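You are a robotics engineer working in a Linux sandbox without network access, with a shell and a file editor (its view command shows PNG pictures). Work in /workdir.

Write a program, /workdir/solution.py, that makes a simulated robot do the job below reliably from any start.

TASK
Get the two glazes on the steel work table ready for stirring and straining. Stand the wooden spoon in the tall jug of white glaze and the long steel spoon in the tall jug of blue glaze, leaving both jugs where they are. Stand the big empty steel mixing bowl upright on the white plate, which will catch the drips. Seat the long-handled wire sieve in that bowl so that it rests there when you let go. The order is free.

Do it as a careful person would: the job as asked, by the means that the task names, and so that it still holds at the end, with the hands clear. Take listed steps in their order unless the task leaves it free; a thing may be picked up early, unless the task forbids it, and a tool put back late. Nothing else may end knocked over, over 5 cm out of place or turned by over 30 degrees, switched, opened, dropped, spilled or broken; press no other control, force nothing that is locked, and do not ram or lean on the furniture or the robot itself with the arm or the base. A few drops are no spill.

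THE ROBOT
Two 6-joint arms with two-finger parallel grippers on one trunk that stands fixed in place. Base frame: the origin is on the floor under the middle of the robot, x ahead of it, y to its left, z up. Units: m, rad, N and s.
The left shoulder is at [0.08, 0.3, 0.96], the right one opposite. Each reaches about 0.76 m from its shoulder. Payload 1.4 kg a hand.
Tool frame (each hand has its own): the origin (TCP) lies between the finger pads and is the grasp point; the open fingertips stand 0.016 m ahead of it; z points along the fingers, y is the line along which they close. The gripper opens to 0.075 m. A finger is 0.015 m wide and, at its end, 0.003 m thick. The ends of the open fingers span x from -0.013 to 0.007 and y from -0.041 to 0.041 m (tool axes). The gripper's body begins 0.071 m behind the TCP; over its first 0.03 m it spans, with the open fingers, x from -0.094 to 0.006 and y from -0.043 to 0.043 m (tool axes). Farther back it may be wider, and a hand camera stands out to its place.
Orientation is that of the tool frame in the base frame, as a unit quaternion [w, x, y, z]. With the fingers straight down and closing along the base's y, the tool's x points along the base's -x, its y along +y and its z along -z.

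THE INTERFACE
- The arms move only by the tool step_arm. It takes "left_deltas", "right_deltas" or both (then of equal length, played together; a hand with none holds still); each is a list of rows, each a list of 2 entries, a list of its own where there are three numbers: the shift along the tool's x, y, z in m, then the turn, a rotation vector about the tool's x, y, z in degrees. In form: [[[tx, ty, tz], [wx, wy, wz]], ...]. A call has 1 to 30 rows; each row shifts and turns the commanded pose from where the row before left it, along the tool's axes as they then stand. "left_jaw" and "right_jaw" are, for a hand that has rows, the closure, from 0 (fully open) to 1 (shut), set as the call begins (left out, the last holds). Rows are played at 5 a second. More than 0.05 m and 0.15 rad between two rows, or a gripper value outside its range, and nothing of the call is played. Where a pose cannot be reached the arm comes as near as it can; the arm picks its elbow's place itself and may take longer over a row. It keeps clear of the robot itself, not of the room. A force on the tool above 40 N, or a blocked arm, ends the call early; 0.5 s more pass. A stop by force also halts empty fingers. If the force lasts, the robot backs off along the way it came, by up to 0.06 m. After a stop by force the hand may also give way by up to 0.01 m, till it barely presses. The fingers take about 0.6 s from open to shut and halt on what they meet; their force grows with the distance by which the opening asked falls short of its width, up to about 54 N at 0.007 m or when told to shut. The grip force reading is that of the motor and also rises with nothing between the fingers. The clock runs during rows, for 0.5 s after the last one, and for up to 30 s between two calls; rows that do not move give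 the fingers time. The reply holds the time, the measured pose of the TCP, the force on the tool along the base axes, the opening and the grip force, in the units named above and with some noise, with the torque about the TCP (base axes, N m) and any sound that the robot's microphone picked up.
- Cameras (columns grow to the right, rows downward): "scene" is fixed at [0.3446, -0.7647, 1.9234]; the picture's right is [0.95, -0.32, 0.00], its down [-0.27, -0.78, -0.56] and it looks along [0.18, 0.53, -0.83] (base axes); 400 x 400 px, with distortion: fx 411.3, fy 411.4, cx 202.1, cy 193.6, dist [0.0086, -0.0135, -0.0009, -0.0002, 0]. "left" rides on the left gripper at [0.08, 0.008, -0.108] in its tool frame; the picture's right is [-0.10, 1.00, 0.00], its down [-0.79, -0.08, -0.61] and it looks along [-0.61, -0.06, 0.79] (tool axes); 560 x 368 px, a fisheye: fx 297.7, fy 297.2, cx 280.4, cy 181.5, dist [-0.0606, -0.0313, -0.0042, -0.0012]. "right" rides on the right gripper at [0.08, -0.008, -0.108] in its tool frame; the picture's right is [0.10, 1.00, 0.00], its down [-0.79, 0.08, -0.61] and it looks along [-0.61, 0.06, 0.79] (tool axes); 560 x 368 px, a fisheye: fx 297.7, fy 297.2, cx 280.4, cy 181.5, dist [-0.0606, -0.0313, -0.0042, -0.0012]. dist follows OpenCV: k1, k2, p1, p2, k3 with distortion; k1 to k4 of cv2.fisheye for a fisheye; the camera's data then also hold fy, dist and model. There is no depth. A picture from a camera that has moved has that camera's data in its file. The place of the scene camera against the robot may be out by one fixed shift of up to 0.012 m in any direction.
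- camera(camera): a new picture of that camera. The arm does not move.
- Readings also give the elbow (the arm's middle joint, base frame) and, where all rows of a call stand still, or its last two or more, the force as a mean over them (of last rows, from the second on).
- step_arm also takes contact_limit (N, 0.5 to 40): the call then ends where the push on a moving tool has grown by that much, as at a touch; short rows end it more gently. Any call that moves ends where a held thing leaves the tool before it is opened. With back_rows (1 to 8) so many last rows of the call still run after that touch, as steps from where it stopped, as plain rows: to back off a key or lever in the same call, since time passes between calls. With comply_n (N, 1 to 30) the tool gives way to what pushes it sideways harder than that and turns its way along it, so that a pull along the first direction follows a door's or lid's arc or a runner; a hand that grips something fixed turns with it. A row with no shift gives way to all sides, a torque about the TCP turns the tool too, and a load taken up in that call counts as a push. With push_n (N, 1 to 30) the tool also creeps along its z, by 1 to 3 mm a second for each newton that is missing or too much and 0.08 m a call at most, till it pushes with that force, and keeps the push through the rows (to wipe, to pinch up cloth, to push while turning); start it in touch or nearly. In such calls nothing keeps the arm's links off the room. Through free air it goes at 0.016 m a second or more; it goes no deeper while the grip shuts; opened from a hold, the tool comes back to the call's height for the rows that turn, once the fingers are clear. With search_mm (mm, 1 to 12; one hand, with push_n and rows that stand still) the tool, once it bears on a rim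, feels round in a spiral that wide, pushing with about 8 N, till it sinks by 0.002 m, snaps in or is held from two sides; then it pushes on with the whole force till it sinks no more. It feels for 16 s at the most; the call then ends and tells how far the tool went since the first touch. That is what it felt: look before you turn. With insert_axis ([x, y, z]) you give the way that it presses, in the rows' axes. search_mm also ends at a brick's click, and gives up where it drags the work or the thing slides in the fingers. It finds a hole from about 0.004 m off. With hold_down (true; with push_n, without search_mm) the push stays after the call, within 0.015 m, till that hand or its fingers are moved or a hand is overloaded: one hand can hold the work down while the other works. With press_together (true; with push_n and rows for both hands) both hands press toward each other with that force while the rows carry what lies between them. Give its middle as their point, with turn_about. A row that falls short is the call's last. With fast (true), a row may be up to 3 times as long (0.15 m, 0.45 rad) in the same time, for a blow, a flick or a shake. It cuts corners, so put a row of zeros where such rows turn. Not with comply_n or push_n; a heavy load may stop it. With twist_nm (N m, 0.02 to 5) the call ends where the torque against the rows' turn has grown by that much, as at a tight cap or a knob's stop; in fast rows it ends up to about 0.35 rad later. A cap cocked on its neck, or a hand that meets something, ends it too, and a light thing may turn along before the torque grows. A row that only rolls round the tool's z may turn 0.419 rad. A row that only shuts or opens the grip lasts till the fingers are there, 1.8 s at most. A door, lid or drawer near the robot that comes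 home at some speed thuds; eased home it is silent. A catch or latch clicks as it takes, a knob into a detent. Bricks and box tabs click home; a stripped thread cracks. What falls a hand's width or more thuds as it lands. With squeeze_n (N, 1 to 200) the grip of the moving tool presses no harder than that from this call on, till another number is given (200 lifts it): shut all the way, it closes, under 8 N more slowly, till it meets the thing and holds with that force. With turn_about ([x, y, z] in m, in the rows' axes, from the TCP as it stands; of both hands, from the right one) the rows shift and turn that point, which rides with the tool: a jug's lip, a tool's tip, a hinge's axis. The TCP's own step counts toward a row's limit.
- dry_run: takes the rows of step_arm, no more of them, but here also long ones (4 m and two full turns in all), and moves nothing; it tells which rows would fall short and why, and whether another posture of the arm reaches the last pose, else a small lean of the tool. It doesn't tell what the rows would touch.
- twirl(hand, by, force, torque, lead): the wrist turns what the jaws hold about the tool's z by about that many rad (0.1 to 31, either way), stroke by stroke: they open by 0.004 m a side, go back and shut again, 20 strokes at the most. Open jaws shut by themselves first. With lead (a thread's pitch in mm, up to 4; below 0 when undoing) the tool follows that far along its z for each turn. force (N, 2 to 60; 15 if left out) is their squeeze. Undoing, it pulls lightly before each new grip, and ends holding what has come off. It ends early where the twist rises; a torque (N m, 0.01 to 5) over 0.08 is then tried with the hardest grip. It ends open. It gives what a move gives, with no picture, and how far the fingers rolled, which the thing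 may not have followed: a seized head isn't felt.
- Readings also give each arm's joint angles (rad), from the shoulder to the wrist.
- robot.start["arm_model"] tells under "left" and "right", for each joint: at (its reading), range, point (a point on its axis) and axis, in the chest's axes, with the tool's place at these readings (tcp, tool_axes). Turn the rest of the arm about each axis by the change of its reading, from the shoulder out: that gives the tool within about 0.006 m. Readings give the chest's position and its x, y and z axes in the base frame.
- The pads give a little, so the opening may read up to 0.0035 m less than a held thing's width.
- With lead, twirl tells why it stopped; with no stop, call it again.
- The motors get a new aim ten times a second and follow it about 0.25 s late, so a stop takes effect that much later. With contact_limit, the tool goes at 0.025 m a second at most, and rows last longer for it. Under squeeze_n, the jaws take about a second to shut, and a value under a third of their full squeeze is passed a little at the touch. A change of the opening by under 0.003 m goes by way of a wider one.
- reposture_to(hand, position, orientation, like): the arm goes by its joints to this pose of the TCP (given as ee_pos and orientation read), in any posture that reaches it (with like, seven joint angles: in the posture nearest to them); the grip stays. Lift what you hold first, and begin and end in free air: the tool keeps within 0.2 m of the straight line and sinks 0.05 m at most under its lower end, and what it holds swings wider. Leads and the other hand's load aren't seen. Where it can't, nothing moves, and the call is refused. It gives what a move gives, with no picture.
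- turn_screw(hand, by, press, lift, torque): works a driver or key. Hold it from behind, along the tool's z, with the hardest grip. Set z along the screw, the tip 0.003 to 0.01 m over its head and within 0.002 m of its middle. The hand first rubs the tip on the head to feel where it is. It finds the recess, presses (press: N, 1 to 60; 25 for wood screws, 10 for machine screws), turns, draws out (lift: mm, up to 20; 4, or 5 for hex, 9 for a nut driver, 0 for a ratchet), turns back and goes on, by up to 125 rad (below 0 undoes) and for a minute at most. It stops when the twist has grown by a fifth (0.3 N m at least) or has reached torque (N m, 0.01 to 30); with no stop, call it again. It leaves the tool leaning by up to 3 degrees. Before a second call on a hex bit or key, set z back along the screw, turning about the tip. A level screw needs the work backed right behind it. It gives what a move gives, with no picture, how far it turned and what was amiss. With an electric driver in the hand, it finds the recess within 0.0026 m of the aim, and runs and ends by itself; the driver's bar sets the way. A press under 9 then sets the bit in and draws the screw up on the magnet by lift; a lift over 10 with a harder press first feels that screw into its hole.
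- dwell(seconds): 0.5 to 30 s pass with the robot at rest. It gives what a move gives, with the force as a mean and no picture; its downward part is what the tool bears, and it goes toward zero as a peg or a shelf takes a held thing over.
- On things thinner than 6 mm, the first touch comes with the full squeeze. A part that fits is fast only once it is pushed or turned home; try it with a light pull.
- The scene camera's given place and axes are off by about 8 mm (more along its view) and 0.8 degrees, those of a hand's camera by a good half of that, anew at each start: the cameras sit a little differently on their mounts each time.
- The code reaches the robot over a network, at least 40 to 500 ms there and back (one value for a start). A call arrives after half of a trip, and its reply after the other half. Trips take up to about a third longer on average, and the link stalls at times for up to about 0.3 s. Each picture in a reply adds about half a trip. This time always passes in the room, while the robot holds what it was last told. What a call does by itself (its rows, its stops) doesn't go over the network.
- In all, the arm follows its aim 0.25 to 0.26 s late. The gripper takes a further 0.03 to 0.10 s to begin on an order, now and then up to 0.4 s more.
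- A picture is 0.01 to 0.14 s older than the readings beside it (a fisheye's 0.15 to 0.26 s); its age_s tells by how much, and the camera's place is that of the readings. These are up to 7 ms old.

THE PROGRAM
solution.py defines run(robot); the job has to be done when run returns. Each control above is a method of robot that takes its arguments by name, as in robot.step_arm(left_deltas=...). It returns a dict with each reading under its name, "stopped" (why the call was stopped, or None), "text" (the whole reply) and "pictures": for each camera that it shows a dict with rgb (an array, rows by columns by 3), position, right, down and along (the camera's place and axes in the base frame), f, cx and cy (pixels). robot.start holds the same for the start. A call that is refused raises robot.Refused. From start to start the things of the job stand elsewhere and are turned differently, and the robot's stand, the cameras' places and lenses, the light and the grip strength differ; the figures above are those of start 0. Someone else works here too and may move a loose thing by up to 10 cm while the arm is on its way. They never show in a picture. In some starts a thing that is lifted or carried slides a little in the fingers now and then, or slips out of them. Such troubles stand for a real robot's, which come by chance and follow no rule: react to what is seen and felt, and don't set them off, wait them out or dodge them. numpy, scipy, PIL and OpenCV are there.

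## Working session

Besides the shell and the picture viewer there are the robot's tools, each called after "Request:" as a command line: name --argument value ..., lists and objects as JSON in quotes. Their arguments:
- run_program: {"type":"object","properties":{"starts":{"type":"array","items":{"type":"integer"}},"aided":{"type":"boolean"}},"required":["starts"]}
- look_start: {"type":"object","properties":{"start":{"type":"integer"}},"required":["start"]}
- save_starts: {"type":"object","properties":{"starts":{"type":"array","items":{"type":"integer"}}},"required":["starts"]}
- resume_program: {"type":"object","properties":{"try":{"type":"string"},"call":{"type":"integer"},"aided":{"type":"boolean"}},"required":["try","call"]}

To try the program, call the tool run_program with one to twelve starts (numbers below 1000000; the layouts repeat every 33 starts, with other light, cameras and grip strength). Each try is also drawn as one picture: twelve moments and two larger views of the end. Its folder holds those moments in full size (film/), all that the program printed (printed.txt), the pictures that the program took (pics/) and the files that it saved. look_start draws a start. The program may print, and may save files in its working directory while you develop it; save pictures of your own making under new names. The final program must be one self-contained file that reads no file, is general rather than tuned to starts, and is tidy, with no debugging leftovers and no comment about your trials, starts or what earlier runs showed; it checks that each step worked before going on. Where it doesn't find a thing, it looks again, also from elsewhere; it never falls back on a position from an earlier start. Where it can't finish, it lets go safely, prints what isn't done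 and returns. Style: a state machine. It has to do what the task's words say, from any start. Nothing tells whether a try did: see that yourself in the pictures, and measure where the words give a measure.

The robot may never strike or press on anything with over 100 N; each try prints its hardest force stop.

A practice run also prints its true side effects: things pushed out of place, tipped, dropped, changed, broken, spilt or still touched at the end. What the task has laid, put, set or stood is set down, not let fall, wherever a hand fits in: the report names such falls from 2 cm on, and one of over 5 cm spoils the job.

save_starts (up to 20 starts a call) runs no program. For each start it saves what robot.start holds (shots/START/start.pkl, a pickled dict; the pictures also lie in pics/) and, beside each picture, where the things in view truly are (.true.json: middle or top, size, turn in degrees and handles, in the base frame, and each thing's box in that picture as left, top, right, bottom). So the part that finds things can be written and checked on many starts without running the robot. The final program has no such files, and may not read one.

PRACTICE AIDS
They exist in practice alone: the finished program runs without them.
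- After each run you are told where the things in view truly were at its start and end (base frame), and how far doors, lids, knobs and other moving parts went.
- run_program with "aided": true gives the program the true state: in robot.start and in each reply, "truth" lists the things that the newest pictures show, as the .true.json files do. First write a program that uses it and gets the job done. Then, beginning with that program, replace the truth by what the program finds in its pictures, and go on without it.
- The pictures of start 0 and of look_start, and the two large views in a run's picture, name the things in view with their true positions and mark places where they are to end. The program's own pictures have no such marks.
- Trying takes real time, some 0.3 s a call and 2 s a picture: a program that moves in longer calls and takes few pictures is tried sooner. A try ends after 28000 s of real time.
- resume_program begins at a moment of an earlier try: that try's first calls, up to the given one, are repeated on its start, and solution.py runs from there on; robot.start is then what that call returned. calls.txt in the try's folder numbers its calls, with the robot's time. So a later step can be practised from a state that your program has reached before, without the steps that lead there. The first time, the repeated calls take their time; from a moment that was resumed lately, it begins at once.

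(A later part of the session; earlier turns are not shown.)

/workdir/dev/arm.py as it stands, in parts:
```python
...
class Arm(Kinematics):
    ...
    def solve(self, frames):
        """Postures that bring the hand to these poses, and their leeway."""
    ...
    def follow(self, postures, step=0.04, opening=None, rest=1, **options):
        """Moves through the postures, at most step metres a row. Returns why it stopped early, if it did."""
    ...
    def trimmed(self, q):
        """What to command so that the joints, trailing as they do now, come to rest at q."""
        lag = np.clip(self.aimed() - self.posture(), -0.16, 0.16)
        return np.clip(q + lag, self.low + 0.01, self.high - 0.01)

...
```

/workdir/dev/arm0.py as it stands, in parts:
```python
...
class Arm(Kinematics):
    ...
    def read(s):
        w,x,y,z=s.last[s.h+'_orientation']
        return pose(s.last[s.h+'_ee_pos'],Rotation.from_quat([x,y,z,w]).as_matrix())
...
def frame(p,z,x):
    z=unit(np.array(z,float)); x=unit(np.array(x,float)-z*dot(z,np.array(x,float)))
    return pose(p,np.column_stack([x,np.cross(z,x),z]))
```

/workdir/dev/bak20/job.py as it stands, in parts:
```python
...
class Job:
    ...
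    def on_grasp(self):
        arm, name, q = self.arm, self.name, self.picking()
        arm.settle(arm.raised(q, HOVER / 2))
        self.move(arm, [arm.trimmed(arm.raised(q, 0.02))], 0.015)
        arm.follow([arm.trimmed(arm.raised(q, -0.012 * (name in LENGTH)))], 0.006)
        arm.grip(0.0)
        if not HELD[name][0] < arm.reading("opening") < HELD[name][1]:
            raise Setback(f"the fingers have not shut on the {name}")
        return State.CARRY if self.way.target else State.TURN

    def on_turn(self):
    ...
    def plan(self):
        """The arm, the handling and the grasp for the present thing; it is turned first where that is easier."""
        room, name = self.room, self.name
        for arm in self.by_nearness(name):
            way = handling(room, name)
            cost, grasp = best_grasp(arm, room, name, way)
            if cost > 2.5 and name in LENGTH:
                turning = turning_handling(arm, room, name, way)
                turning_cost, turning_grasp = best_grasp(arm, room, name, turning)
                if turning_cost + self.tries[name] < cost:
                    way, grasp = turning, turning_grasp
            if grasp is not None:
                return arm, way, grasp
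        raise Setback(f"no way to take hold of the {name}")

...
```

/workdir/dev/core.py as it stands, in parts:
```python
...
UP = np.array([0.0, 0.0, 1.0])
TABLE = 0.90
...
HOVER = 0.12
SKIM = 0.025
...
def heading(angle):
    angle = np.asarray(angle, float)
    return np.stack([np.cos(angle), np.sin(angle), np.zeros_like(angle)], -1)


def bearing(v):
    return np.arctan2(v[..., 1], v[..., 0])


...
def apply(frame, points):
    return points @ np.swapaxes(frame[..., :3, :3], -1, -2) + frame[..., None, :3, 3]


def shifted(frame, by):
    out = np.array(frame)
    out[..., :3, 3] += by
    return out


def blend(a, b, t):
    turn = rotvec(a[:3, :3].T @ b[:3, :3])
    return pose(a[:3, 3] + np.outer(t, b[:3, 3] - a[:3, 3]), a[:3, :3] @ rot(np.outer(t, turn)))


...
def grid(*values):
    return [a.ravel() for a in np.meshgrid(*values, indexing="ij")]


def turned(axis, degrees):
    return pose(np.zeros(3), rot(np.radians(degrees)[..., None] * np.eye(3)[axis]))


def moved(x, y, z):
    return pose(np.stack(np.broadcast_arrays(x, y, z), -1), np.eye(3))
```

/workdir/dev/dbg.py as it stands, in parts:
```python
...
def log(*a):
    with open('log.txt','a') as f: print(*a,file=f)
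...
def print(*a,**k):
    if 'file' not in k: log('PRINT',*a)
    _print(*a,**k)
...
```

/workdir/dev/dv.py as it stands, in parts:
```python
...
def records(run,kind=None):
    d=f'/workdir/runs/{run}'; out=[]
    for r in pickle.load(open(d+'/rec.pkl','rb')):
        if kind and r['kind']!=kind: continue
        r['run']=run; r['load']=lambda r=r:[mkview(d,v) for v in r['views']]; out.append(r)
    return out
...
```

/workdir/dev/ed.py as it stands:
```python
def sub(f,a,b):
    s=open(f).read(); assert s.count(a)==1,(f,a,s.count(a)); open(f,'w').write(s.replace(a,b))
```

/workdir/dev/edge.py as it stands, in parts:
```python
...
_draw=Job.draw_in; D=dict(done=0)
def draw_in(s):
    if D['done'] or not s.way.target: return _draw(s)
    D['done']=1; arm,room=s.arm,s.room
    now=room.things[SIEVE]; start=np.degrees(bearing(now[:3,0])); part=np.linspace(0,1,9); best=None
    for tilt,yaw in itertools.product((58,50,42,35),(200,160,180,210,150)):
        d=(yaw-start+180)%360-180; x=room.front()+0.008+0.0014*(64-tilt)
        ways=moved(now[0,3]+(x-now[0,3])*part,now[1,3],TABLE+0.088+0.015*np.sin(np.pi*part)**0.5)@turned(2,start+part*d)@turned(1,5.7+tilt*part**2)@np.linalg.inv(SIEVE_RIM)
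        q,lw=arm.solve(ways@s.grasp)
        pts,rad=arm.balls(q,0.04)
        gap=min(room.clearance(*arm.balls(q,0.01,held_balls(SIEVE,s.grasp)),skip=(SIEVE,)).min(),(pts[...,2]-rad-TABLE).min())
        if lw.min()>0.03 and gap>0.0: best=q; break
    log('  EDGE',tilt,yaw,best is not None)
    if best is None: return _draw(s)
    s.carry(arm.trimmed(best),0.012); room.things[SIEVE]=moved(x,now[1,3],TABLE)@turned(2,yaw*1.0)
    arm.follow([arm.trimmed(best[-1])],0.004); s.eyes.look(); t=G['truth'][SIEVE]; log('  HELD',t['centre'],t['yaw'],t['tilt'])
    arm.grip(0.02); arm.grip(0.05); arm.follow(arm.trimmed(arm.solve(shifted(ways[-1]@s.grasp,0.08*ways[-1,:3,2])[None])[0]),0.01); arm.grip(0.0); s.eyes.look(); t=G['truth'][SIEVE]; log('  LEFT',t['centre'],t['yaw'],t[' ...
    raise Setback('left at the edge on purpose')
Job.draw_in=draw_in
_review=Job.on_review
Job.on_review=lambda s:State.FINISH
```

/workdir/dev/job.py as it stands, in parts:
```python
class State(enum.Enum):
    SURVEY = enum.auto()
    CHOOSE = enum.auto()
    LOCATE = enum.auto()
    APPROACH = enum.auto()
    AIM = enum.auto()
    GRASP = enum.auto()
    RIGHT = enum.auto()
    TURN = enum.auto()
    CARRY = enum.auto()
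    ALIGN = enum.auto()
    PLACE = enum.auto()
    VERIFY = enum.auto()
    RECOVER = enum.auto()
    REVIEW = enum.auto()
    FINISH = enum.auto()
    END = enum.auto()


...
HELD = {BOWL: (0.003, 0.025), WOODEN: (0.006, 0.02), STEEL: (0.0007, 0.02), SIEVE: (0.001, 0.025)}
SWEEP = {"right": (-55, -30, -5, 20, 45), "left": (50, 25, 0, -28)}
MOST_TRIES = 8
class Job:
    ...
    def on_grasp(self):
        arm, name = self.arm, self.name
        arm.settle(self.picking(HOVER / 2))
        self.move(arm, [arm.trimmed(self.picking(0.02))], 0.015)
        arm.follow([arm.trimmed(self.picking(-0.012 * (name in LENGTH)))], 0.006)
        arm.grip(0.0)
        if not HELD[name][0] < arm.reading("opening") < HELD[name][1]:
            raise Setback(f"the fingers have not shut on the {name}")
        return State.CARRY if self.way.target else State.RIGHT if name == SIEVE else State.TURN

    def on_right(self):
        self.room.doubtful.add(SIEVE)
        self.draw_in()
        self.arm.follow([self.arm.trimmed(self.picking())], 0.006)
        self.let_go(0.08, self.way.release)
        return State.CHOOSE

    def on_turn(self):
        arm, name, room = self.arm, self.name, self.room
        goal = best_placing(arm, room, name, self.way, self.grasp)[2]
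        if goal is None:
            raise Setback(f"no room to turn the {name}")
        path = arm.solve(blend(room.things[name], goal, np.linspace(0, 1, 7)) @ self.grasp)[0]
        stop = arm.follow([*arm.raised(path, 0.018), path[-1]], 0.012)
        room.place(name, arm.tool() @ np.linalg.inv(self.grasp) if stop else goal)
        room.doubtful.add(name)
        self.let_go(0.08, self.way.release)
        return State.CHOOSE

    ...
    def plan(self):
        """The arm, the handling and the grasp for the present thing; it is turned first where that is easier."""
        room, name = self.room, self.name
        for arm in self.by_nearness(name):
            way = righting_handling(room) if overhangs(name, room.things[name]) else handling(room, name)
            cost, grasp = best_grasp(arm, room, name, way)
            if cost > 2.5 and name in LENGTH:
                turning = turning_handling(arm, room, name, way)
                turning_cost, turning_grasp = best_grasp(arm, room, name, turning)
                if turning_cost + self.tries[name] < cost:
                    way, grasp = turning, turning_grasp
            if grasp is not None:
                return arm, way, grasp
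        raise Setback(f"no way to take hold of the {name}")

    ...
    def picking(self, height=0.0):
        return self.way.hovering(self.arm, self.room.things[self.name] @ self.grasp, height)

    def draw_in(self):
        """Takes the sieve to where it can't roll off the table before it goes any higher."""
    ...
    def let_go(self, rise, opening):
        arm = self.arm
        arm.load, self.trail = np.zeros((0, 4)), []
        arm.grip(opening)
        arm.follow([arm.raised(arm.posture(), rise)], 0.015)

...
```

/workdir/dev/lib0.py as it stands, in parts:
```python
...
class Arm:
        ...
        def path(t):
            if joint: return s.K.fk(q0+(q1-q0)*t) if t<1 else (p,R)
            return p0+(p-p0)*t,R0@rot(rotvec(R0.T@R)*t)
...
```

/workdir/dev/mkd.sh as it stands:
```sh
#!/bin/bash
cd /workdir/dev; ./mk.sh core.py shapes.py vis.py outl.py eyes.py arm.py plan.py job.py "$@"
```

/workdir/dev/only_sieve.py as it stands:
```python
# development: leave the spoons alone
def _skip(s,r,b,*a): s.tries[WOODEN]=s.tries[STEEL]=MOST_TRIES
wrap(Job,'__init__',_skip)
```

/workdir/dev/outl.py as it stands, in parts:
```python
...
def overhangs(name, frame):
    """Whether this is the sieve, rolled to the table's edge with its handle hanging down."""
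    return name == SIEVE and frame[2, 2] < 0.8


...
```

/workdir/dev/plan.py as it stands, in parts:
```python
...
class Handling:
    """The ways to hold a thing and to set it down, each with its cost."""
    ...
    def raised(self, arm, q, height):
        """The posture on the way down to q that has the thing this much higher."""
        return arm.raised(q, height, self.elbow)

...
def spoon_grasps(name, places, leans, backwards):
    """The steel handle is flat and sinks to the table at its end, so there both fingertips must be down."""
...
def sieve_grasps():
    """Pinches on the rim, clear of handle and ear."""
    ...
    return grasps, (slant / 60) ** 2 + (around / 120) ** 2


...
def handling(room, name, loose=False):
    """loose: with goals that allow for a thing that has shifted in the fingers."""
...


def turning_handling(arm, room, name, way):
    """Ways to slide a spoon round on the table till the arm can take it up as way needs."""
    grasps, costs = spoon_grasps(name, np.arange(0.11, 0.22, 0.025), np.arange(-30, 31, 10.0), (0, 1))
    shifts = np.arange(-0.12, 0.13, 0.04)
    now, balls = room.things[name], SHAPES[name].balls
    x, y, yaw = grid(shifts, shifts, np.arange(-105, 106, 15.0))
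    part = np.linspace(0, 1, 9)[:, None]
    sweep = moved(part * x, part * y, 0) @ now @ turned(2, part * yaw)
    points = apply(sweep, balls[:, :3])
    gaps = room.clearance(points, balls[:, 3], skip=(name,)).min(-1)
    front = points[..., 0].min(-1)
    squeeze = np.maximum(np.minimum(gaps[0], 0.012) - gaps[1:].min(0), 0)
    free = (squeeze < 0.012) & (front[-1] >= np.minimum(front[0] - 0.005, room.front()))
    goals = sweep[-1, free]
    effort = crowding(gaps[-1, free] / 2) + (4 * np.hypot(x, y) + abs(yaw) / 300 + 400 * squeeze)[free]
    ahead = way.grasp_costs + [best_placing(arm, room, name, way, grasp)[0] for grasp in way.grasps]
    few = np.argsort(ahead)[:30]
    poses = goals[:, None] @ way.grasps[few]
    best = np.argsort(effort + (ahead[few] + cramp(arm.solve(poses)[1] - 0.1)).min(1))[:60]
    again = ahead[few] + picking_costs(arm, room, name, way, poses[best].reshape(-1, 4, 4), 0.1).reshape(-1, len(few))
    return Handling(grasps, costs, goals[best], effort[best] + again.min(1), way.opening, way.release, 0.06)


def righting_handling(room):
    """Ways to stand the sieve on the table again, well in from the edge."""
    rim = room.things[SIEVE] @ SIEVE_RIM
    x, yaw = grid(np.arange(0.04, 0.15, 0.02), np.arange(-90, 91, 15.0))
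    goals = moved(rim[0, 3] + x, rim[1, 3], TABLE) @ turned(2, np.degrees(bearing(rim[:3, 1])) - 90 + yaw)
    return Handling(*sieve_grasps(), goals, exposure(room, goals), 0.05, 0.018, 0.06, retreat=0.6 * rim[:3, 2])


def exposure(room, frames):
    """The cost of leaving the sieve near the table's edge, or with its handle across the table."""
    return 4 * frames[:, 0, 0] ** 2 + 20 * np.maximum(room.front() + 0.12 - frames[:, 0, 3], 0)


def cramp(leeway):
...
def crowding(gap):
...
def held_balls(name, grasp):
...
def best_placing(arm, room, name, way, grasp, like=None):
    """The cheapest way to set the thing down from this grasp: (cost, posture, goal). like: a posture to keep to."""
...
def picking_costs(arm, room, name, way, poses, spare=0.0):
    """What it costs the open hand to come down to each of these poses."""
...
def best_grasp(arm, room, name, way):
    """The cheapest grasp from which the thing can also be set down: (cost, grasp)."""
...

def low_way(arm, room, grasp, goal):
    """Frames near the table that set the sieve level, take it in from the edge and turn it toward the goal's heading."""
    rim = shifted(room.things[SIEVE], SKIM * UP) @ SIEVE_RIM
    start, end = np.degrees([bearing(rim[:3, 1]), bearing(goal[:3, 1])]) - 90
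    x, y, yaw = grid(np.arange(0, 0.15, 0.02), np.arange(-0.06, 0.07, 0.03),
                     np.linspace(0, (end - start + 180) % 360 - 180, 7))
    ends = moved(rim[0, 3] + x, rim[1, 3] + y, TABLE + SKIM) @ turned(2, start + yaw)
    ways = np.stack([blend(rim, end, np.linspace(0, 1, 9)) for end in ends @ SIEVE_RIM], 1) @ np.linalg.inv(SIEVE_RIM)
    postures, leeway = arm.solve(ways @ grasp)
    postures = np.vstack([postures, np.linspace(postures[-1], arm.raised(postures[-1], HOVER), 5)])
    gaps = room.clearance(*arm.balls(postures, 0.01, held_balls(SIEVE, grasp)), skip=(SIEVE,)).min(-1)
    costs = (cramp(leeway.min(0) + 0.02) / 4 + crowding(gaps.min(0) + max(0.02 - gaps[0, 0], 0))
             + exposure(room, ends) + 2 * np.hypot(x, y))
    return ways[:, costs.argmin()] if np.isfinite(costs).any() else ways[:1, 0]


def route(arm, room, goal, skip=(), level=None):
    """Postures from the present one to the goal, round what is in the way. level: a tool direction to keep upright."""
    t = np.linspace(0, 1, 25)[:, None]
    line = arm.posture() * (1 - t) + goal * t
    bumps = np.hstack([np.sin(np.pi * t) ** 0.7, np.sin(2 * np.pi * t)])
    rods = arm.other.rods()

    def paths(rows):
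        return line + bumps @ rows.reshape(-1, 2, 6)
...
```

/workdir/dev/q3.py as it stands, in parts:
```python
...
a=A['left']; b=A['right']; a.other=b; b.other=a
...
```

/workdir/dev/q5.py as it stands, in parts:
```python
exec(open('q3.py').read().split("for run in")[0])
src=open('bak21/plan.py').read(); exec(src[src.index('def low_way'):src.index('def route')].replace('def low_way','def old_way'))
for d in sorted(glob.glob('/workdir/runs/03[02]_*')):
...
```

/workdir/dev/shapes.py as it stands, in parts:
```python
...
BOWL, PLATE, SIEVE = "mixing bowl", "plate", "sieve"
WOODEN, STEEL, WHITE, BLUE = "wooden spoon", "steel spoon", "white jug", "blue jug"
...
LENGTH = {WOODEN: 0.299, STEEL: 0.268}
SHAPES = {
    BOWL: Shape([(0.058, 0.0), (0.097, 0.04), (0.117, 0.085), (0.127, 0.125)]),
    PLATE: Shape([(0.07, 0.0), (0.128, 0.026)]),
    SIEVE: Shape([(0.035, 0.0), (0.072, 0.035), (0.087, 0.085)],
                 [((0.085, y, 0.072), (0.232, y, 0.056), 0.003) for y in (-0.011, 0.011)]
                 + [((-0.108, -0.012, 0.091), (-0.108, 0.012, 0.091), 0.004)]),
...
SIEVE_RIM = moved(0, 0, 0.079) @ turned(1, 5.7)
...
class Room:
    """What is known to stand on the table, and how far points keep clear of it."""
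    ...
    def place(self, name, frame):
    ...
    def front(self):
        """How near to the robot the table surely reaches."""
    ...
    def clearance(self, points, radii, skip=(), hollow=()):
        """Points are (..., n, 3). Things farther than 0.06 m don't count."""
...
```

```bash
cd /workdir/dev && ./mkd.sh dbg.py only_sieve.py edge.py; cd ..; OMP_NUM_THREADS=1 python3 -c "import solution; print('ok')"
```

```text
ok
```

Request:
run_program --starts '[223,200,204,211]' --aided true

```text
start 223: the program ran to its end; ended at 480 s after 260 calls; force stops 0; side effects: none; picture: runs/036_start223/film.png
truly, at the start (base frame, m): wooden spoon middle [0.46, -0.38, 0.908], turned 90.0 degrees; white glaze jug middle [0.482, -0.151, 1.002], turned -75.0 degrees; serving spoon middle [0.52, -0.4, 0.911], turned 90.0 degrees; blue glaze jug middle [0.492, -0.018, 1.0], turned 16.0 degrees; steel mixing bowl middle [0.65, -0.4, 0.962], turned 90.0 degrees; plate top [0.515, 0.21, 0.905], turned 90.0 degrees; sieve middle [0.526, 0.535, 0.946], turned 176.0 degrees; teal gel colour middle [0.478, -0.597, 0.956], turned 85.0 degrees; white plate middle [0.515, 0.21, 0.913], turned 90.0 degrees; egg yellow gel colour middle [0.49, -0.649, 0.956], turned 100.0 degrees; lid middle [0.478, -0.597, 1.008], turned 85.0 degrees; white gel colour middle [0.478, -0.701, 0.956], turned 115.0 degrees; lid middle [0.49, -0.649, 1.008], turned 100.0 degrees; lid middle [0.478, -0.701, 1.008], turned 115.0 degrees; red rubber spatula middle [0.534, -0.817, 1.02], turned 101.0 degrees; utensil crock middle [0.54, -0.84, 0.98], turned 90.0 degrees
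truly, at the end (base frame, m): wooden spoon middle [0.46, -0.38, 0.908], turned 90.0 degrees; white glaze jug middle [0.482, -0.151, 1.002], turned -75.0 degrees; serving spoon middle [0.52, -0.4, 0.911], turned 90.0 degrees; blue glaze jug middle [0.492, -0.018, 1.0], turned 16.0 degrees; steel mixing bowl middle [0.515, 0.221, 0.967], turned 144.0 degrees; sieve middle [0.604, 0.553, 0.939], turned 65.0 degrees; lid middle [0.478, -0.597, 1.008], turned 85.0 degrees; lid middle [0.49, -0.649, 1.008], turned 100.0 degrees; lid middle [0.478, -0.701, 1.008], turned 115.0 degrees; teal gel colour middle [0.478, -0.597, 0.956], turned 85.0 degrees; egg yellow gel colour middle [0.49, -0.649, 0.956], turned 100.0 degrees
CARRY: left at the edge on purpose
APPROACH: no way to take hold of the sieve
APPROACH: no way to take hold of the sieve
APPROACH: no way to take hold of the sieve
APPROACH: no way to take hold of the sieve
APPROACH: no way to take hold of the sieve
APPROACH: no way to take hold of the sieve
Not done: the wooden spoon is not seen in the white jug.
Not done: the steel spoon is not seen in the blue jug.
Not done: the sieve is not seen in the mixing bowl.

start 200: the program ran to its end; ended at 426 s after 208 calls; force stops 0; side effects: none; picture: runs/036_start200/film.png
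truly, at the start (base frame, m): wooden spoon middle [0.46, -0.38, 0.908], turned 90.0 degrees; white glaze jug middle [0.482, -0.151, 1.002], turned -75.0 degrees; serving spoon middle [0.52, -0.4, 0.911], turned 90.0 degrees; blue glaze jug middle [0.492, -0.018, 1.0], turned 16.0 degrees; steel mixing bowl middle [0.65, -0.4, 0.962], turned 90.0 degrees; plate top [0.515, 0.21, 0.905], turned 90.0 degrees; sieve middle [0.419, 0.556, 0.946], turned -172.0 degrees; teal gel colour middle [0.478, -0.597, 0.956], turned 85.0 degrees; white plate middle [0.515, 0.21, 0.913], turned 90.0 degrees; egg yellow gel colour middle [0.49, -0.649, 0.956], turned 100.0 degrees; lid middle [0.478, -0.597, 1.008], turned 85.0 degrees; white gel colour middle [0.478, -0.701, 0.956], turned 115.0 degrees; lid middle [0.49, -0.649, 1.008], turned 100.0 degrees; lid middle [0.478, -0.701, 1.008], turned 115.0 degrees; red rubber spatula middle [0.534, -0.817, 1.02], turned 101.0 degrees; utensil crock middle [0.54, -0.84, 0.98], turned 90.0 degrees
truly, at the end (base frame, m): wooden spoon middle [0.46, -0.38, 0.908], turned 90.0 degrees; white glaze jug middle [0.482, -0.151, 1.002], turned -75.0 degrees; serving spoon middle [0.52, -0.4, 0.911], turned 90.0 degrees; blue glaze jug middle [0.492, -0.018, 1.0], turned 16.0 degrees; steel mixing bowl middle [0.516, 0.217, 0.967], turned 140.0 degrees; sieve middle [0.514, 0.298, 0.991], turned 91.0 degrees; lid middle [0.478, -0.597, 1.008], turned 85.0 degrees; lid middle [0.49, -0.649, 1.008], turned 100.0 degrees; lid middle [0.478, -0.701, 1.008], turned 115.0 degrees; teal gel colour middle [0.478, -0.597, 0.956], turned 85.0 degrees; egg yellow gel colour middle [0.49, -0.649, 0.956], turned 100.0 degrees
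CARRY: left at the edge on purpose
Not done: the wooden spoon is not seen in the white jug.
Not done: the steel spoon is not seen in the blue jug.

start 204: the program ran to its end; ended at 292 s after 140 calls; force stops 0; side effects: none; picture: runs/036_start204/film.png
truly, at the start (base frame, m): wooden spoon middle [0.46, -0.43, 0.908], turned 90.0 degrees; white glaze jug middle [0.482, -0.201, 1.002], turned -75.0 degrees; griddle stand middle [-1.065, -0.272, 0.325], turned 90.0 degrees; serving spoon middle [0.52, -0.45, 0.911], turned 90.0 degrees; blue glaze jug middle [0.492, -0.068, 1.0], turned 16.0 degrees; steel mixing bowl middle [0.65, -0.45, 0.962], turned 90.0 degrees; plate top [0.515, 0.16, 0.905], turned 90.0 degrees; sieve middle [0.528, 0.463, 0.946], turned 178.0 degrees; white plate middle [0.515, 0.16, 0.913], turned 90.0 degrees; teal gel colour middle [0.478, -0.647, 0.956], turned 85.0 degrees; large sponge crumb middle [0.492, 0.012, 0.904], turned 110.0 degrees; lid middle [0.478, -0.647, 1.008], turned 85.0 degrees; egg yellow gel colour middle [0.49, -0.699, 0.956], turned 100.0 degrees; lid middle [0.49, -0.699, 1.008], turned 100.0 degrees; white gel colour middle [0.478, -0.751, 0.956], turned 115.0 degrees; lid middle [0.478, -0.751, 1.008], turned 115.0 degrees
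truly, at the end (base frame, m): wooden spoon middle [0.46, -0.43, 0.908], turned 90.0 degrees; white glaze jug middle [0.482, -0.201, 1.002], turned -75.0 degrees; griddle stand middle [-1.065, -0.272, 0.325], turned 90.0 degrees; serving spoon middle [0.52, -0.45, 0.911], turned 90.0 degrees; blue glaze jug middle [0.492, -0.068, 1.0], turned 16.0 degrees; steel mixing bowl middle [0.523, 0.164, 0.967], turned 127.0 degrees; plate top [0.515, 0.16, 0.905], turned 90.0 degrees; sieve middle [0.517, 0.242, 0.99], turned 102.0 degrees; lid middle [0.478, -0.647, 1.008], turned 85.0 degrees; lid middle [0.49, -0.699, 1.008], turned 100.0 degrees; teal gel colour middle [0.478, -0.647, 0.956], turned 85.0 degrees; lid middle [0.478, -0.751, 1.008], turned 115.0 degrees
Not done: the wooden spoon is not seen in the white jug.
Not done: the steel spoon is not seen in the blue jug.

start 211: the program ran to its end; ended at 271 s after 138 calls; force stops 0; side effects: none; picture: runs/036_start211/film.png
truly, at the start (base frame, m): wooden spoon middle [0.46, -0.38, 0.908], turned 90.0 degrees; white glaze jug middle [0.482, -0.151, 1.002], turned -75.0 degrees; serving spoon middle [0.52, -0.4, 0.911], turned 90.0 degrees; blue glaze jug middle [0.492, -0.018, 1.0], turned 16.0 degrees; steel mixing bowl middle [0.65, -0.4, 0.962], turned 90.0 degrees; plate top [0.515, 0.21, 0.905], turned 90.0 degrees; sieve middle [0.483, 0.527, 0.946], turned -91.0 degrees; teal gel colour middle [0.478, -0.597, 0.956], turned 85.0 degrees; white plate middle [0.515, 0.21, 0.913], turned 90.0 degrees; egg yellow gel colour middle [0.49, -0.649, 0.956], turned 100.0 degrees; lid middle [0.478, -0.597, 1.008], turned 85.0 degrees; white gel colour middle [0.478,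 -0.701, 0.956], turned 115.0 degrees; lid middle [0.49, -0.649, 1.008], turned 100.0 degrees; lid middle [0.478, -0.701, 1.008], turned 115.0 degrees; red rubber spatula middle [0.534, -0.817, 1.02], turned 101.0 degrees; utensil crock middle [0.54, -0.84, 0.98], turned 90.0 degrees
truly, at the end (base frame, m): wooden spoon middle [0.46, -0.38, 0.908], turned 90.0 degrees; white glaze jug middle [0.482, -0.151, 1.002], turned -75.0 degrees; serving spoon middle [0.52, -0.4, 0.911], turned 90.0 degrees; blue glaze jug middle [0.492, -0.018, 1.0], turned 16.0 degrees; steel mixing bowl middle [0.518, 0.223, 0.967], turned 146.0 degrees; plate top [0.515, 0.21, 0.905], turned 90.0 degrees; sieve middle [0.48, 0.291, 0.99], turned 123.0 degrees; lid middle [0.478, -0.597, 1.008], turned 85.0 degrees; lid middle [0.478, -0.701, 1.008], turned 115.0 degrees; teal gel colour middle [0.478, -0.597, 0.956], turned 85.0 degrees; egg yellow gel colour middle [0.49, -0.649, 0.956], turned 100.0 degrees
Not done: the wooden spoon is not seen in the white jug.
Not done: the steel spoon is not seen in the blue jug.
```

```bash
cd /workdir/dev && for s in 223 200; do echo == $s; awk '/EDGE/{s=1} s' ../runs/036_start$s/log.txt | grep -v "recheck\|grip" | cut -c1-200 | head -26; done
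```

```text
== 223
  EDGE 42 160 True
  HELD [0.46, 0.541, 0.924] 162.0 42
  LEFT [0.455, 0.535, 0.921] 155.0 48 age 0
PRINT CARRY: left at the edge on purpose
RECOVER sieve call 111 t 217.8
LOCATE sieve call 113 t 221.9
  search sieve True 0.72 at [0.525 0.512 0.944] yaw -175 tilt 52 ERR [ -5. -26.   4.] h [ -4. -64.  -4.] true yaw 155 tilt 48 age 0 5.0s
APPROACH sieve call 129 t 242.3
  plan left TURN [-0.016  0.081  0.066] [-0.06 -0.2  -0.98] [ 19.   0. 102.  21.  -5.   0.] 0.3s
AIM sieve call 130 t 250.6
  sighted 0.76 of 34 [ 5.  1. -2.] at [0.531 0.515 0.944] yaw 180 tilt 52 ERR [  1. -19.   4.] h [  2. -51.  -4.] true yaw 155 tilt 48 age 0
GRASP sieve call 137 t 254.9
RIGHT sieve call 141 t 261.5
  held sieve 0.35 shift [ 1.  1. -1.] turn [ 5. -2. -7.] open 0.0065 at [0.558 0.489 0.916] yaw 97 tilt 7 ERR [-30.  13. -11.] h [-82.  23. -30.] true yaw 69 tilt 9 age 0 0.4s
  drawn in at [0.568 0.487 0.9  ] yaw 91 tilt 0 ERR [-17.   8. -23.] h [-59.  18. -33.] true yaw 69 tilt 9 age 0 open 0.0065
LOCATE sieve call 149 t 280.6
  search sieve True 0.31 at [0.564 0.485 0.911] yaw 65 tilt 15 ERR [-8. -5.  2.] h [-9. -4.  1.] true yaw 65 tilt 15 age 0 5.5s
APPROACH sieve call 166 t 306.2
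PRINT APPROACH: no way to take hold of the sieve
RECOVER sieve call 166 t 306.2
LOCATE sieve call 168 t 315.1
  search sieve True 0.31 at [0.563 0.484 0.912] yaw 65 tilt 15 ERR [-8. -6.  3.] h [-9. -6.  2.] true yaw 65 tilt 15 age 0 5.4s
APPROACH sieve call 184 t 338.8
PRINT APPROACH: no way to take hold of the sieve
RECOVER sieve call 184 t 338.8
LOCATE sieve call 186 t 347.9
== 200
  EDGE 42 160 True
  HELD [0.462, 0.573, 0.924] 162.0 41
  LEFT [0.457, 0.567, 0.921] 156.0 47 age 0
PRINT CARRY: left at the edge on purpose
RECOVER sieve call 110 t 244.7
LOCATE sieve call 112 t 249.8
  search sieve True 0.81 at [0.529 0.537 0.94 ] yaw 173 tilt 50 ERR [ -2. -22.   2.] h [ -2. -45.  -4.] true yaw 156 tilt 47 age 0 4.9s
APPROACH sieve call 128 t 273.9
  plan left TURN [-0.001  0.082  0.064] [ 0.03 -0.21 -0.98] [ 23.   5.  96.  31. -11.  20.] 0.2s
AIM sieve call 129 t 282.9
  sighted 0.92 of 34 [-0. -0.  0.] at [0.531 0.539 0.94 ] yaw 172 tilt 50 ERR [  0. -18.   2.] h [  1. -40.  -4.] true yaw 156 tilt 47 age 0
GRASP sieve call 136 t 288.6
    !!MOVED sieve [0.457, 0.567, 0.921] 156.0 47 -> [0.464, 0.57, 0.927] 146.0 40 calls 138 139
RIGHT sieve call 139 t 295.3
  held sieve 0.34 shift [-4. -3.  3.] turn [2. 2. 1.] open 0.0047 at [0.565 0.51  0.916] yaw 98 tilt 3 ERR [-22.  -6.  -3.] h [-58.  -1. -16.] true yaw 78 tilt 9 age 0 0.4s
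  drawn in at [0.571 0.516 0.9  ] yaw 98 tilt 0 ERR [-18.   1. -20.] h [-55.   6. -35.] true yaw 78 tilt 9 age 0 open 0.0047
LOCATE sieve call 147 t 314.9
  search sieve True 0.68 at [0.575 0.516 0.9  ] yaw 81 tilt 0 ERR [-7. -8.  1.] h [-9. -9.  0.] true yaw 81 tilt 0 age 0 2.2s
APPROACH sieve call 164 t 344.3
  plan left direct [0.061 0.053 0.058] [ 0.19 -0.57 -0.8 ] [ 36.  45.  38.  63. -16.  -5.] 0.1s
AIM sieve call 165 t 351.5
  sighted 0.69 of 63 [ 0.  1. -5.] at [0.58  0.521 0.9  ] yaw 79 tilt 0 ERR [ 1. -4.  0.] h [ 3. -5. -0.] true yaw 81 tilt 0 age 0
GRASP sieve call 172 t 357.5
CARRY sieve call 176 t 366.1
  held sieve 0.41 shift [4. 3. 1.] turn [-0.  1. -1.] open 0.0037 at [0.569 0.521 0.901] yaw 90 tilt 4 ERR [ 1. -9. -6.] h [  4.  -7. -17.] true yaw 92 tilt 6 age 0 0.5s
  drawn in at [0.58  0.521 0.9  ] yaw 90 tilt 0 ERR [  9. -10.  -4.] h [ 12.  -9. -12.] true yaw 92 tilt 6 age 0 open 0.0037
```

```bash
cd /workdir/dev && cat > q6.py <<'E'
exec(open('q3.py').read().split("for run in")[0])
import sys
for run in ('036_start223','032_start326'):
    rs=records(run); room=Room()
    for q in rs[:-6] if '326' not in run else [q for q in rs if q['n']<340]:
        for n,F in q['things'].items(): room.place(n,F)
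    py=room.things[PLATE][1,3]; print(run,room.front(),py)
    w=handling(room,SIEVE)
    for tilt in (0,15):
      for dx,dy in ((0.04,0.3),(0.12,0.28),(0.12,0.4),(0.2,0.35),(0.06,0.5)):
        o='tilt %2d dx %.2f dy %.2f'%(tilt,dx,dy)
        for yaw in range(0,360,24):
            room.things[SIEVE]=moved(room.front()+dx,py+dy,TABLE+0.0007*tilt)@turned(2,yaw*1.0)@turned(1,tilt*1.0)
            c,g=best_grasp(a,room,SIEVE,w); o+=' %4.1f'%c
        print(o,flush=True)
E
OMP_NUM_THREADS=1 python3 q6.py
```

```text
036_start223 0.44245309105445624 0.20994785009517833
tilt  0 dx 0.04 dy 0.30  7.4  inf  inf  4.0  2.5  2.5  2.5  3.2  3.2  3.2  3.7  3.5  4.9  4.3  4.5
tilt  0 dx 0.12 dy 0.28  inf  inf  inf  4.1  3.1  2.5  3.2  3.2  3.2  4.2  3.5  4.8  8.9  8.8  inf
tilt  0 dx 0.12 dy 0.40  inf  inf  inf  inf  4.4  4.1  2.6  2.5  3.2  3.2  3.2  3.5  3.9  5.1  inf
tilt  0 dx 0.20 dy 0.35  inf  inf  inf  inf  inf  4.2  4.3  3.6  3.4  3.3  4.5  5.4  5.2  inf  inf
tilt  0 dx 0.06 dy 0.50  inf  inf  inf  inf  inf  4.1  3.9  2.7  2.8  3.2  3.2  3.5  3.9  5.1  5.9
tilt 15 dx 0.04 dy 0.30  inf  inf  inf  4.4  3.2  2.5  2.5  2.5  3.2  3.2  3.7  3.5  7.6  inf  inf
tilt 15 dx 0.12 dy 0.28  inf  inf  inf  inf  4.1  2.5  2.5  3.2  3.2  4.2  3.6  7.4  inf  inf  inf
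tilt 15 dx 0.12 dy 0.40  inf  inf  inf  inf  inf  4.1  2.5  2.5  3.2  3.2  3.2  3.5  3.6  5.1  inf
tilt 15 dx 0.20 dy 0.35  inf  inf  inf  inf  inf  4.2  2.6  2.6  3.2  3.2  3.2  3.6  5.2  inf  inf
tilt 15 dx 0.06 dy 0.50  inf  inf  inf  inf  inf  5.4  3.4  2.5  2.7  3.2  3.2  3.2  3.5  5.1  inf
032_start326 0.3900125152478731 0.11252410585064793
tilt  0 dx 0.04 dy 0.30  5.6  4.2  2.9  2.5  2.5  2.5  2.5  2.8  2.8  2.8  3.3  3.5  4.5  3.9  3.6
tilt  0 dx 0.12 dy 0.28  inf  inf  4.1  2.5  2.5  2.5  2.8  2.8  2.8  3.3  3.5  4.8  8.4  6.6  7.6
tilt  0 dx 0.12 dy 0.40  inf  inf  inf  4.1  2.5  2.5  2.5  2.6  2.8  2.8  2.8  3.5  3.5  3.5  4.8
tilt  0 dx 0.20 dy 0.35  inf  inf  inf  4.1  3.6  2.5  2.5  2.7  2.8  2.8  2.8  3.5  3.6  5.1  inf
tilt  0 dx 0.06 dy 0.50  5.1  inf  inf  4.6  3.8  2.5  2.5  2.5  2.8  2.8  2.8  2.9  3.5  3.5  3.9
tilt 15 dx 0.04 dy 0.30  inf  inf  4.1  3.3  2.5  2.5  2.5  2.7  2.8  2.8  3.3  3.5  6.0  inf  8.0
tilt 15 dx 0.12 dy 0.28  inf  inf  inf  4.1  2.5  2.5  2.5  2.8  2.8  3.3  3.5  6.4  inf  inf  inf
tilt 15 dx 0.12 dy 0.40  inf  inf  inf  inf  3.7  2.5  2.5  2.5  2.8  2.8  2.8  3.5  3.5  4.4  6.3
tilt 15 dx 0.20 dy 0.35  inf  inf  inf  inf  4.1  2.5  2.5  2.7  2.8  2.8  2.8  3.5  3.9  5.8  inf
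tilt 15 dx 0.06 dy 0.50  inf  inf  inf  inf  4.1  2.5  2.5  2.5  2.8  2.8  2.8  3.2  3.5  3.5  5.1
```

```bash
cd /workdir/dev && python3 - <<'E'
from ed import sub
s=open('plan.py').read()
i=s.index('def turning_handling'); j=s.index('def exposure')
s=s[:i]+'''def table_ways(frame, x, y, yaw):
    """Runs of frames that end level on the table, shifted and turned by so much from this one."""
    middle = (frame @ SIEVE_RIM)[:3, 3]
    ends = moved(middle[0] + x, middle[1] + y, TABLE) @ turned(2, np.degrees(bearing(frame[:3, 1])) - 90 + yaw)
    return np.stack([blend(frame, end, np.linspace(0, 1, 9)) for end in ends], 1)


def turning_handling(arm, room, name, way):
    """Ways to lay a spoon or the sieve afresh on the table, so that the arm can take it up as way needs."""
    shifts = np.arange(-0.12, 0.13, 0.04)
    now, balls = room.things[name], SHAPES[name].balls
    x, y, yaw = grid(shifts, shifts, np.arange(-105, 106, 15.0))
    sweep = table_ways(now, x, y, yaw)
    points = apply(sweep, balls[:, :3])
    gaps = room.clearance(points, balls[:, 3], skip=(name,)).min(-1)
    front = points[..., 0].min(-1)
    squeeze = np.maximum(np.minimum(gaps[0], 0.012) - gaps[1:].min(0), 0)
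    free = (squeeze < 0.012) & (front[-1] >= np.minimum(front[0] - 0.005, room.front()))
    goals = sweep[-1, free]
    effort = crowding(gaps[-1, free] / 2) + (4 * np.hypot(x, y) + abs(yaw) / 300 + 400 * squeeze)[free]
    if name == SIEVE:
        (grasps, costs), effort = sieve_grasps(), effort + 2 * exposure(room, goals)
    else:
        grasps, costs = spoon_grasps(name, np.arange(0.11, 0.22, 0.025), np.arange(-30, 31, 10.0), (0, 1))
    ahead = way.grasp_costs + [best_placing(arm, room, name, way, grasp)[0] for grasp in way.grasps]
    few = np.argsort(ahead)[:30]
    poses = goals[:, None] @ way.grasps[few]
    best = np.argsort(effort + (ahead[few] + cramp(arm.solve(poses)[1] - 0.1)).min(1))[:60]
    again = ahead[few] + picking_costs(arm, room, name, way, poses[best].reshape(-1, 4, 4), 0.1).reshape(-1, len(few))
    return Handling(grasps, costs, goals[best], effort[best] + again.min(1), way.opening, way.opening, 0.06,
                    retreat=0.6 * now[:3, 2] if overhangs(name, now) else None)


'''+s[j:]
i=s.index('def low_way'); j=s.index('def route')
s=s[:i]+'''def low_way(arm, room, grasp, goal):
    """Frames just above the table that take the sieve in from the edge and turn it toward the goal's heading."""
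    now = room.things[SIEVE]
    turn = (np.degrees(bearing(goal[:3, 1]) - bearing(now[:3, 1])) + 180) % 360 - 180
    x, y, yaw = grid(np.arange(0, 0.15, 0.02), np.arange(-0.06, 0.07, 0.03), np.linspace(0, turn, 7))
    ways = shifted(table_ways(now, x, y, yaw), SKIM * UP)
    postures, leeway = arm.solve(ways @ grasp)
    postures = np.vstack([postures, np.linspace(postures[-1], arm.raised(postures[-1], HOVER), 5)])
    gaps = room.clearance(*arm.balls(postures, 0.01, held_balls(SIEVE, grasp)), skip=(SIEVE,)).min(-1)
    costs = (cramp(leeway.min(0) + 0.02) / 4 + crowding(gaps.min(0) + max(0.02 - gaps[0, 0], 0))
             + exposure(room, ways[-1]) + 2 * np.hypot(x, y))
    return ways[:, costs.argmin()] if np.isfinite(costs).any() else ways[:1, 0]


'''+s[j:]
open('plan.py','w').write(s)
sub('job.py','    RIGHT = enum.auto()\n','')
sub('job.py','''        return State.CARRY if self.way.target else State.RIGHT if name == SIEVE else State.TURN

    def on_right(self):
        self.room.doubtful.add(SIEVE)
        self.draw_in()
        self.arm.follow([self.arm.trimmed(self.picking())], 0.006)
        self.let_go(0.08, self.way.release)
        return State.CHOOSE
''','''        return State.CARRY if self.way.target else State.TURN
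''')
sub('job.py','stop = arm.follow([*arm.raised(path, 0.018), path[-1]], 0.012)','stop = arm.follow([*arm.raised(path, 0.018 if name in LENGTH else 0.03), path[-1]], 0.012)')
sub('job.py','''            way = righting_handling(room) if overhangs(name, room.things[name]) else handling(room, name)
            cost, grasp = best_grasp(arm, room, name, way)
            if cost > 2.5 and name in LENGTH:
''','''            way = handling(room, name)
            cost, grasp = (np.inf, None) if overhangs(name, room.things[name]) else best_grasp(arm, room, name, way)
            if cost > AWKWARD[name]:
''')
sub('job.py','SWEEP = {','AWKWARD = {BOWL: np.inf, WOODEN: 2.5, STEEL: 2.5, SIEVE: 10.0}\nSWEEP = {')
E
cat > q7.py <<'E'
exec(open('q3.py').read().split("for run in")[0])
import sys
for run in ('036_start223','032_start326'):
    rs=records(run); room=Room()
    for q in rs[:-6] if '326' not in run else [q for q in rs if q['n']<340]:
        for n,F in q['things'].items(): room.place(n,F)
    py=room.things[PLATE][1,3]; print(run,room.front(),py)
    w=handling(room,SIEVE)
    cases=[moved(room.front()-0.003,py+dy,TABLE+0.087)@turned(2,yaw*1.0)@turned(1,70.0)@np.linalg.inv(SIEVE_RIM) for dy,yaw in ((0.26,180),(0.3,155),(0.36,180),(0.36,210),(0.44,230))]
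    cases+=[moved(room.front()+dx,py+dy,TABLE+0.0007*tilt)@turned(2,yaw*1.0)@turned(1,tilt*1.0) for dx,dy,yaw,tilt in ((0.12,0.28,65,15),(0.12,0.4,0,0),(0.2,0.35,30,0),(0.06,0.5,48,15),(0.12,0.3,320,15),(0.2,0.35,90,0))]
    for F in cases:
        room.things[SIEVE]=F; t0=time.time(); tw=turning_handling(a,room,SIEVE,w); c,g=best_grasp(a,room,SIEVE,tw)
        d=lambda F:'x %3.0f y %3.0f yaw %3.0f'%(1000*(F[0,3]-room.front()),1000*(F[1,3]-py),np.degrees(bearing(F[:3,0]))%360)
        o=d(F)+' tilt %2.0f c %.1f %.0fs'%(np.degrees(np.arccos(F[2,2])),c,time.time()-t0)
        if g is not None:
            goal=best_placing(a,room,SIEVE,tw,g)[2]; q,lw=a.solve(blend(F,goal,np.linspace(0,1,7))@g); room.things[SIEVE]=goal
            o+=' -> '+d(goal)+' leeway %.2f gap %.3f next %.1f'%(lw.min(),room.clearance(*a.balls(q,0.01),skip=(SIEVE,)).min(),best_grasp(a,room,SIEVE,w)[0])
        print(o,flush=True)
E
OMP_NUM_THREADS=1 python3 q7.py
```

```text
036_start223 0.44245309105445624 0.20994785009517833
x  68 y 260 yaw 180 tilt 64 c 6.0 6s -> x 117 y 300 yaw 105 leeway 0.35 gap 0.032 next 2.6
x  62 y 270 yaw 155 tilt 64 c 5.0 6s -> x 117 y 300 yaw 110 leeway 0.35 gap 0.052 next 2.5
x  68 y 360 yaw 180 tilt 64 c 4.8 6s -> x 117 y 280 yaw 105 leeway 0.28 gap 0.040 next 2.5
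x  59 y 396 yaw 210 tilt 64 c 4.9 6s -> x 117 y 280 yaw 105 leeway 0.28 gap 0.040 next 2.5
x  43 y 495 yaw 230 tilt 64 c 5.1 6s -> x 117 y 400 yaw 275 leeway 0.35 gap 0.060 next 3.5
x 120 y 280 yaw  65 tilt 15 c 4.8 6s -> x 129 y 259 yaw 110 leeway 0.20 gap 0.049 next 2.5
x 120 y 400 yaw   0 tilt  0 c 5.3 6s -> x 120 y 400 yaw 270 leeway 0.19 gap 0.060 next 3.5
x 200 y 350 yaw  30 tilt  0 c 6.4 6s -> x 120 y 350 yaw  90 leeway 0.21 gap 0.041 next 4.1
x  60 y 500 yaw  48 tilt 15 c 9.3 6s -> x 114 y 395 yaw  93 leeway 0.12 gap 0.060 next 4.4
x 120 y 300 yaw 320 tilt 15 c 7.9 6s -> x 136 y 327 yaw 290 leeway 0.14 gap 0.034 next 3.7
x 200 y 350 yaw  90 tilt  0 c 4.7 6s -> x 120 y 270 yaw 105 leeway 0.19 gap 0.045 next 2.5
032_start326 0.3900125152478731 0.11252410585064793
x  68 y 260 yaw 180 tilt 64 c 4.2 5s -> x 117 y 300 yaw  90 leeway 0.37 gap 0.039 next 2.5
x  62 y 270 yaw 155 tilt 64 c 3.9 6s -> x 117 y 300 yaw  95 leeway 0.21 gap 0.060 next 2.5
x  68 y 360 yaw 180 tilt 64 c 4.1 6s -> x 117 y 320 yaw  90 leeway 0.27 gap 0.060 next 2.5
x  59 y 396 yaw 210 tilt 64 c 4.5 6s -> x 117 y 360 yaw 105 leeway 0.28 gap 0.060 next 2.5
x  43 y 495 yaw 230 tilt 64 c 4.8 5s -> x 117 y 400 yaw 275 leeway 0.31 gap 0.060 next 3.5
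x 120 y 280 yaw  65 tilt 15 c 3.3 5s -> x 129 y 299 yaw  95 leeway 0.29 gap 0.060 next 2.5
x 120 y 400 yaw   0 tilt  0 c 4.5 5s -> x 120 y 400 yaw 270 leeway 0.24 gap 0.060 next 3.5
x 200 y 350 yaw  30 tilt  0 c 4.0 6s -> x 120 y 350 yaw  90 leeway 0.25 gap 0.041 next 2.5
x  60 y 500 yaw  48 tilt 15 c 4.9 6s -> x 114 y 395 yaw  93 leeway 0.27 gap 0.060 next 2.5
x 120 y 300 yaw 320 tilt 15 c 5.9 5s -> x 136 y 327 yaw 290 leeway 0.18 gap 0.047 next 3.5
x 200 y 350 yaw  90 tilt  0 c 3.2 5s -> x 120 y 350 yaw  90 leeway 0.26 gap 0.047 next 2.5
```

```bash
cd /workdir/dev && OMP_NUM_THREADS=1 python3 q5.py | cut -c1-20,60-200 | head -18; cat > q8.py <<'E'
exec(open('q3.py').read().split("for run in")[0])
src=open('bak21/plan.py').read(); exec(src[src.index('def turning_handling'):src.index('def righting_handling')].replace('def turning_handling','def old_turning'))
rs=records('032_start326'); room=Room()
for q in [q for q in rs if q['n']<262]:
    for n,F in q['things'].items(): room.place(n,F)
w=handling(room,STEEL)
for f in (old_turning,turning_handling):
    t0=time.time(); tw=f(b,room,STEEL,w); c,g=best_grasp(b,room,STEEL,tw); print(c,g[:3,3],best_placing(b,room,STEEL,tw,g)[2][:3].ravel(),time.time()-t0)
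room.things[STEEL]=room.things[BLUE].copy(); tw=turning_handling(b,room,STEEL,w); print(len(tw.goals),best_grasp(b,room,STEEL,tw))
tw.goals=tw.goals[:0]; tw.goal_costs=tw.goal_costs[:0]; print(best_grasp(b,room,STEEL,tw))
room.things[STEEL]=moved(0.9,-0.5,TABLE); tw=turning_handling(b,room,STEEL,w); print(len(tw.goals),best_grasp(b,room,STEEL,tw))
E
OMP_NUM_THREADS=1 python3 q8.py
python3 - <<'E'
s=open('edge.py').read()
s=s.replace("    if best is None: return _draw(s)\n","""    if best is None:
        for yaw in (40,320,55,305,70):
            d=(yaw-start+180)%360-180; x=room.front()+0.1
            ways=moved(now[0,3]+(x-now[0,3])*part,now[1,3],TABLE+0.02*np.sin(np.pi*part)**0.5)@turned(2,start+part*d)
            q,lw=arm.solve(ways@s.grasp)
            if lw.min()>0.03 and room.clearance(*arm.balls(q,0.01,held_balls(SIEVE,s.grasp)),skip=(SIEVE,)).min()>0: best=q; break
        log('  AWAY',yaw,best is not None)
    if best is None: return _draw(s)
""")
open('edge.py','w').write(s)
E
./mkd.sh dbg.py only_sieve.py edge.py; cd ..; OMP_NUM_THREADS=1 python3 -c "import solution; print('ok')"
```

```text
030_start300 c 2.5 |3 x 113 y 438 yaw  90 lift 36 | n  9 x 113 y 438 yaw  90 lift 36
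030_start301 c 2.5 |3 x 114 y 432 yaw  90 lift 22 | n  9 x 114 y 432 yaw  90 lift 22
030_start302 c 3.9 |3 x 134 y 471 yaw 133 lift 60 | n  9 x 134 y 471 yaw 133 lift 60
030_start303 c 3.3 |3 x 138 y 430 yaw 144 lift 59 | n  9 x 138 y 400 yaw 144 lift 32
030_start304 c 2.7 |3 x 102 y 475 yaw 104 lift 60 | n  9 x 122 y 445 yaw 104 lift 49
030_start305 c 2.5 |3 x 127 y 417 yaw  90 lift 26 | n  9 x 127 y 417 yaw  90 lift 26
030_start306 c 3.3 |3 x  99 y 448 yaw 138 lift 60 | n  9 x  79 y 418 yaw 124 lift 33
030_start307 c 3.2 |3 x 128 y 412 yaw 146 lift 39 | n  9 x 128 y 412 yaw 146 lift 39
030_start308 c 3.5 |3 x 119 y 553 yaw 267 lift 30 | n  9 x 119 y 553 yaw 267 lift 30
030_start309 c 3.4 |3 x  96 y 452 yaw 128 lift 60 | n  9 x 116 y 422 yaw 128 lift 46
030_start310 c 3.5 |3 x 130 y 597 yaw 269 lift 28 | n  9 x 130 y 597 yaw 269 lift 28
030_start311 c 4.6 |3 x 140 y 446 yaw 152 lift 33 | n  9 x 140 y 446 yaw 152 lift 33
032_start312 c 3.4 |3 x 136 y 462 yaw 141 lift 60 | n  9 x 136 y 462 yaw 141 lift 60
032_start313 c 3.5 |3 x 132 y 553 yaw 269 lift 34 | n  9 x 132 y 553 yaw 269 lift 34
032_start319 c 2.5 |3 x  80 y 490 yaw  90 lift 29 | n  9 x  80 y 490 yaw  90 lift 29
032_start321 c 4.5 |3 x 136 y 433 yaw 150 lift 17 | n  9 x 136 y 463 yaw 150 lift 46
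032_start324 c 2.7 |3 x 140 y 437 yaw 135 lift 60 | n  9 x 140 y 377 yaw 120 lift 55
032_start326 c 2.5 |3 x 128 y 373 yaw  90 lift 21 | n  9 x 128 y 373 yaw  90 lift 21
2.7451505898325808 [0.02 0.   0.02] [ 0.63 -0.78  0.    0.48  0.78  0.63  0.   -0.49  0.    0.    1.    0.9 ] 0.9982075691223145
2.7451505898325808 [0.02 0.   0.02] [ 0.63 -0.78  0.    0.48  0.78  0.63  0.   -0.49  0.    0.    1.    0.9 ] 1.0436148643493652
60 (inf, None)
(inf, None)
60 (inf, None)
ok
```

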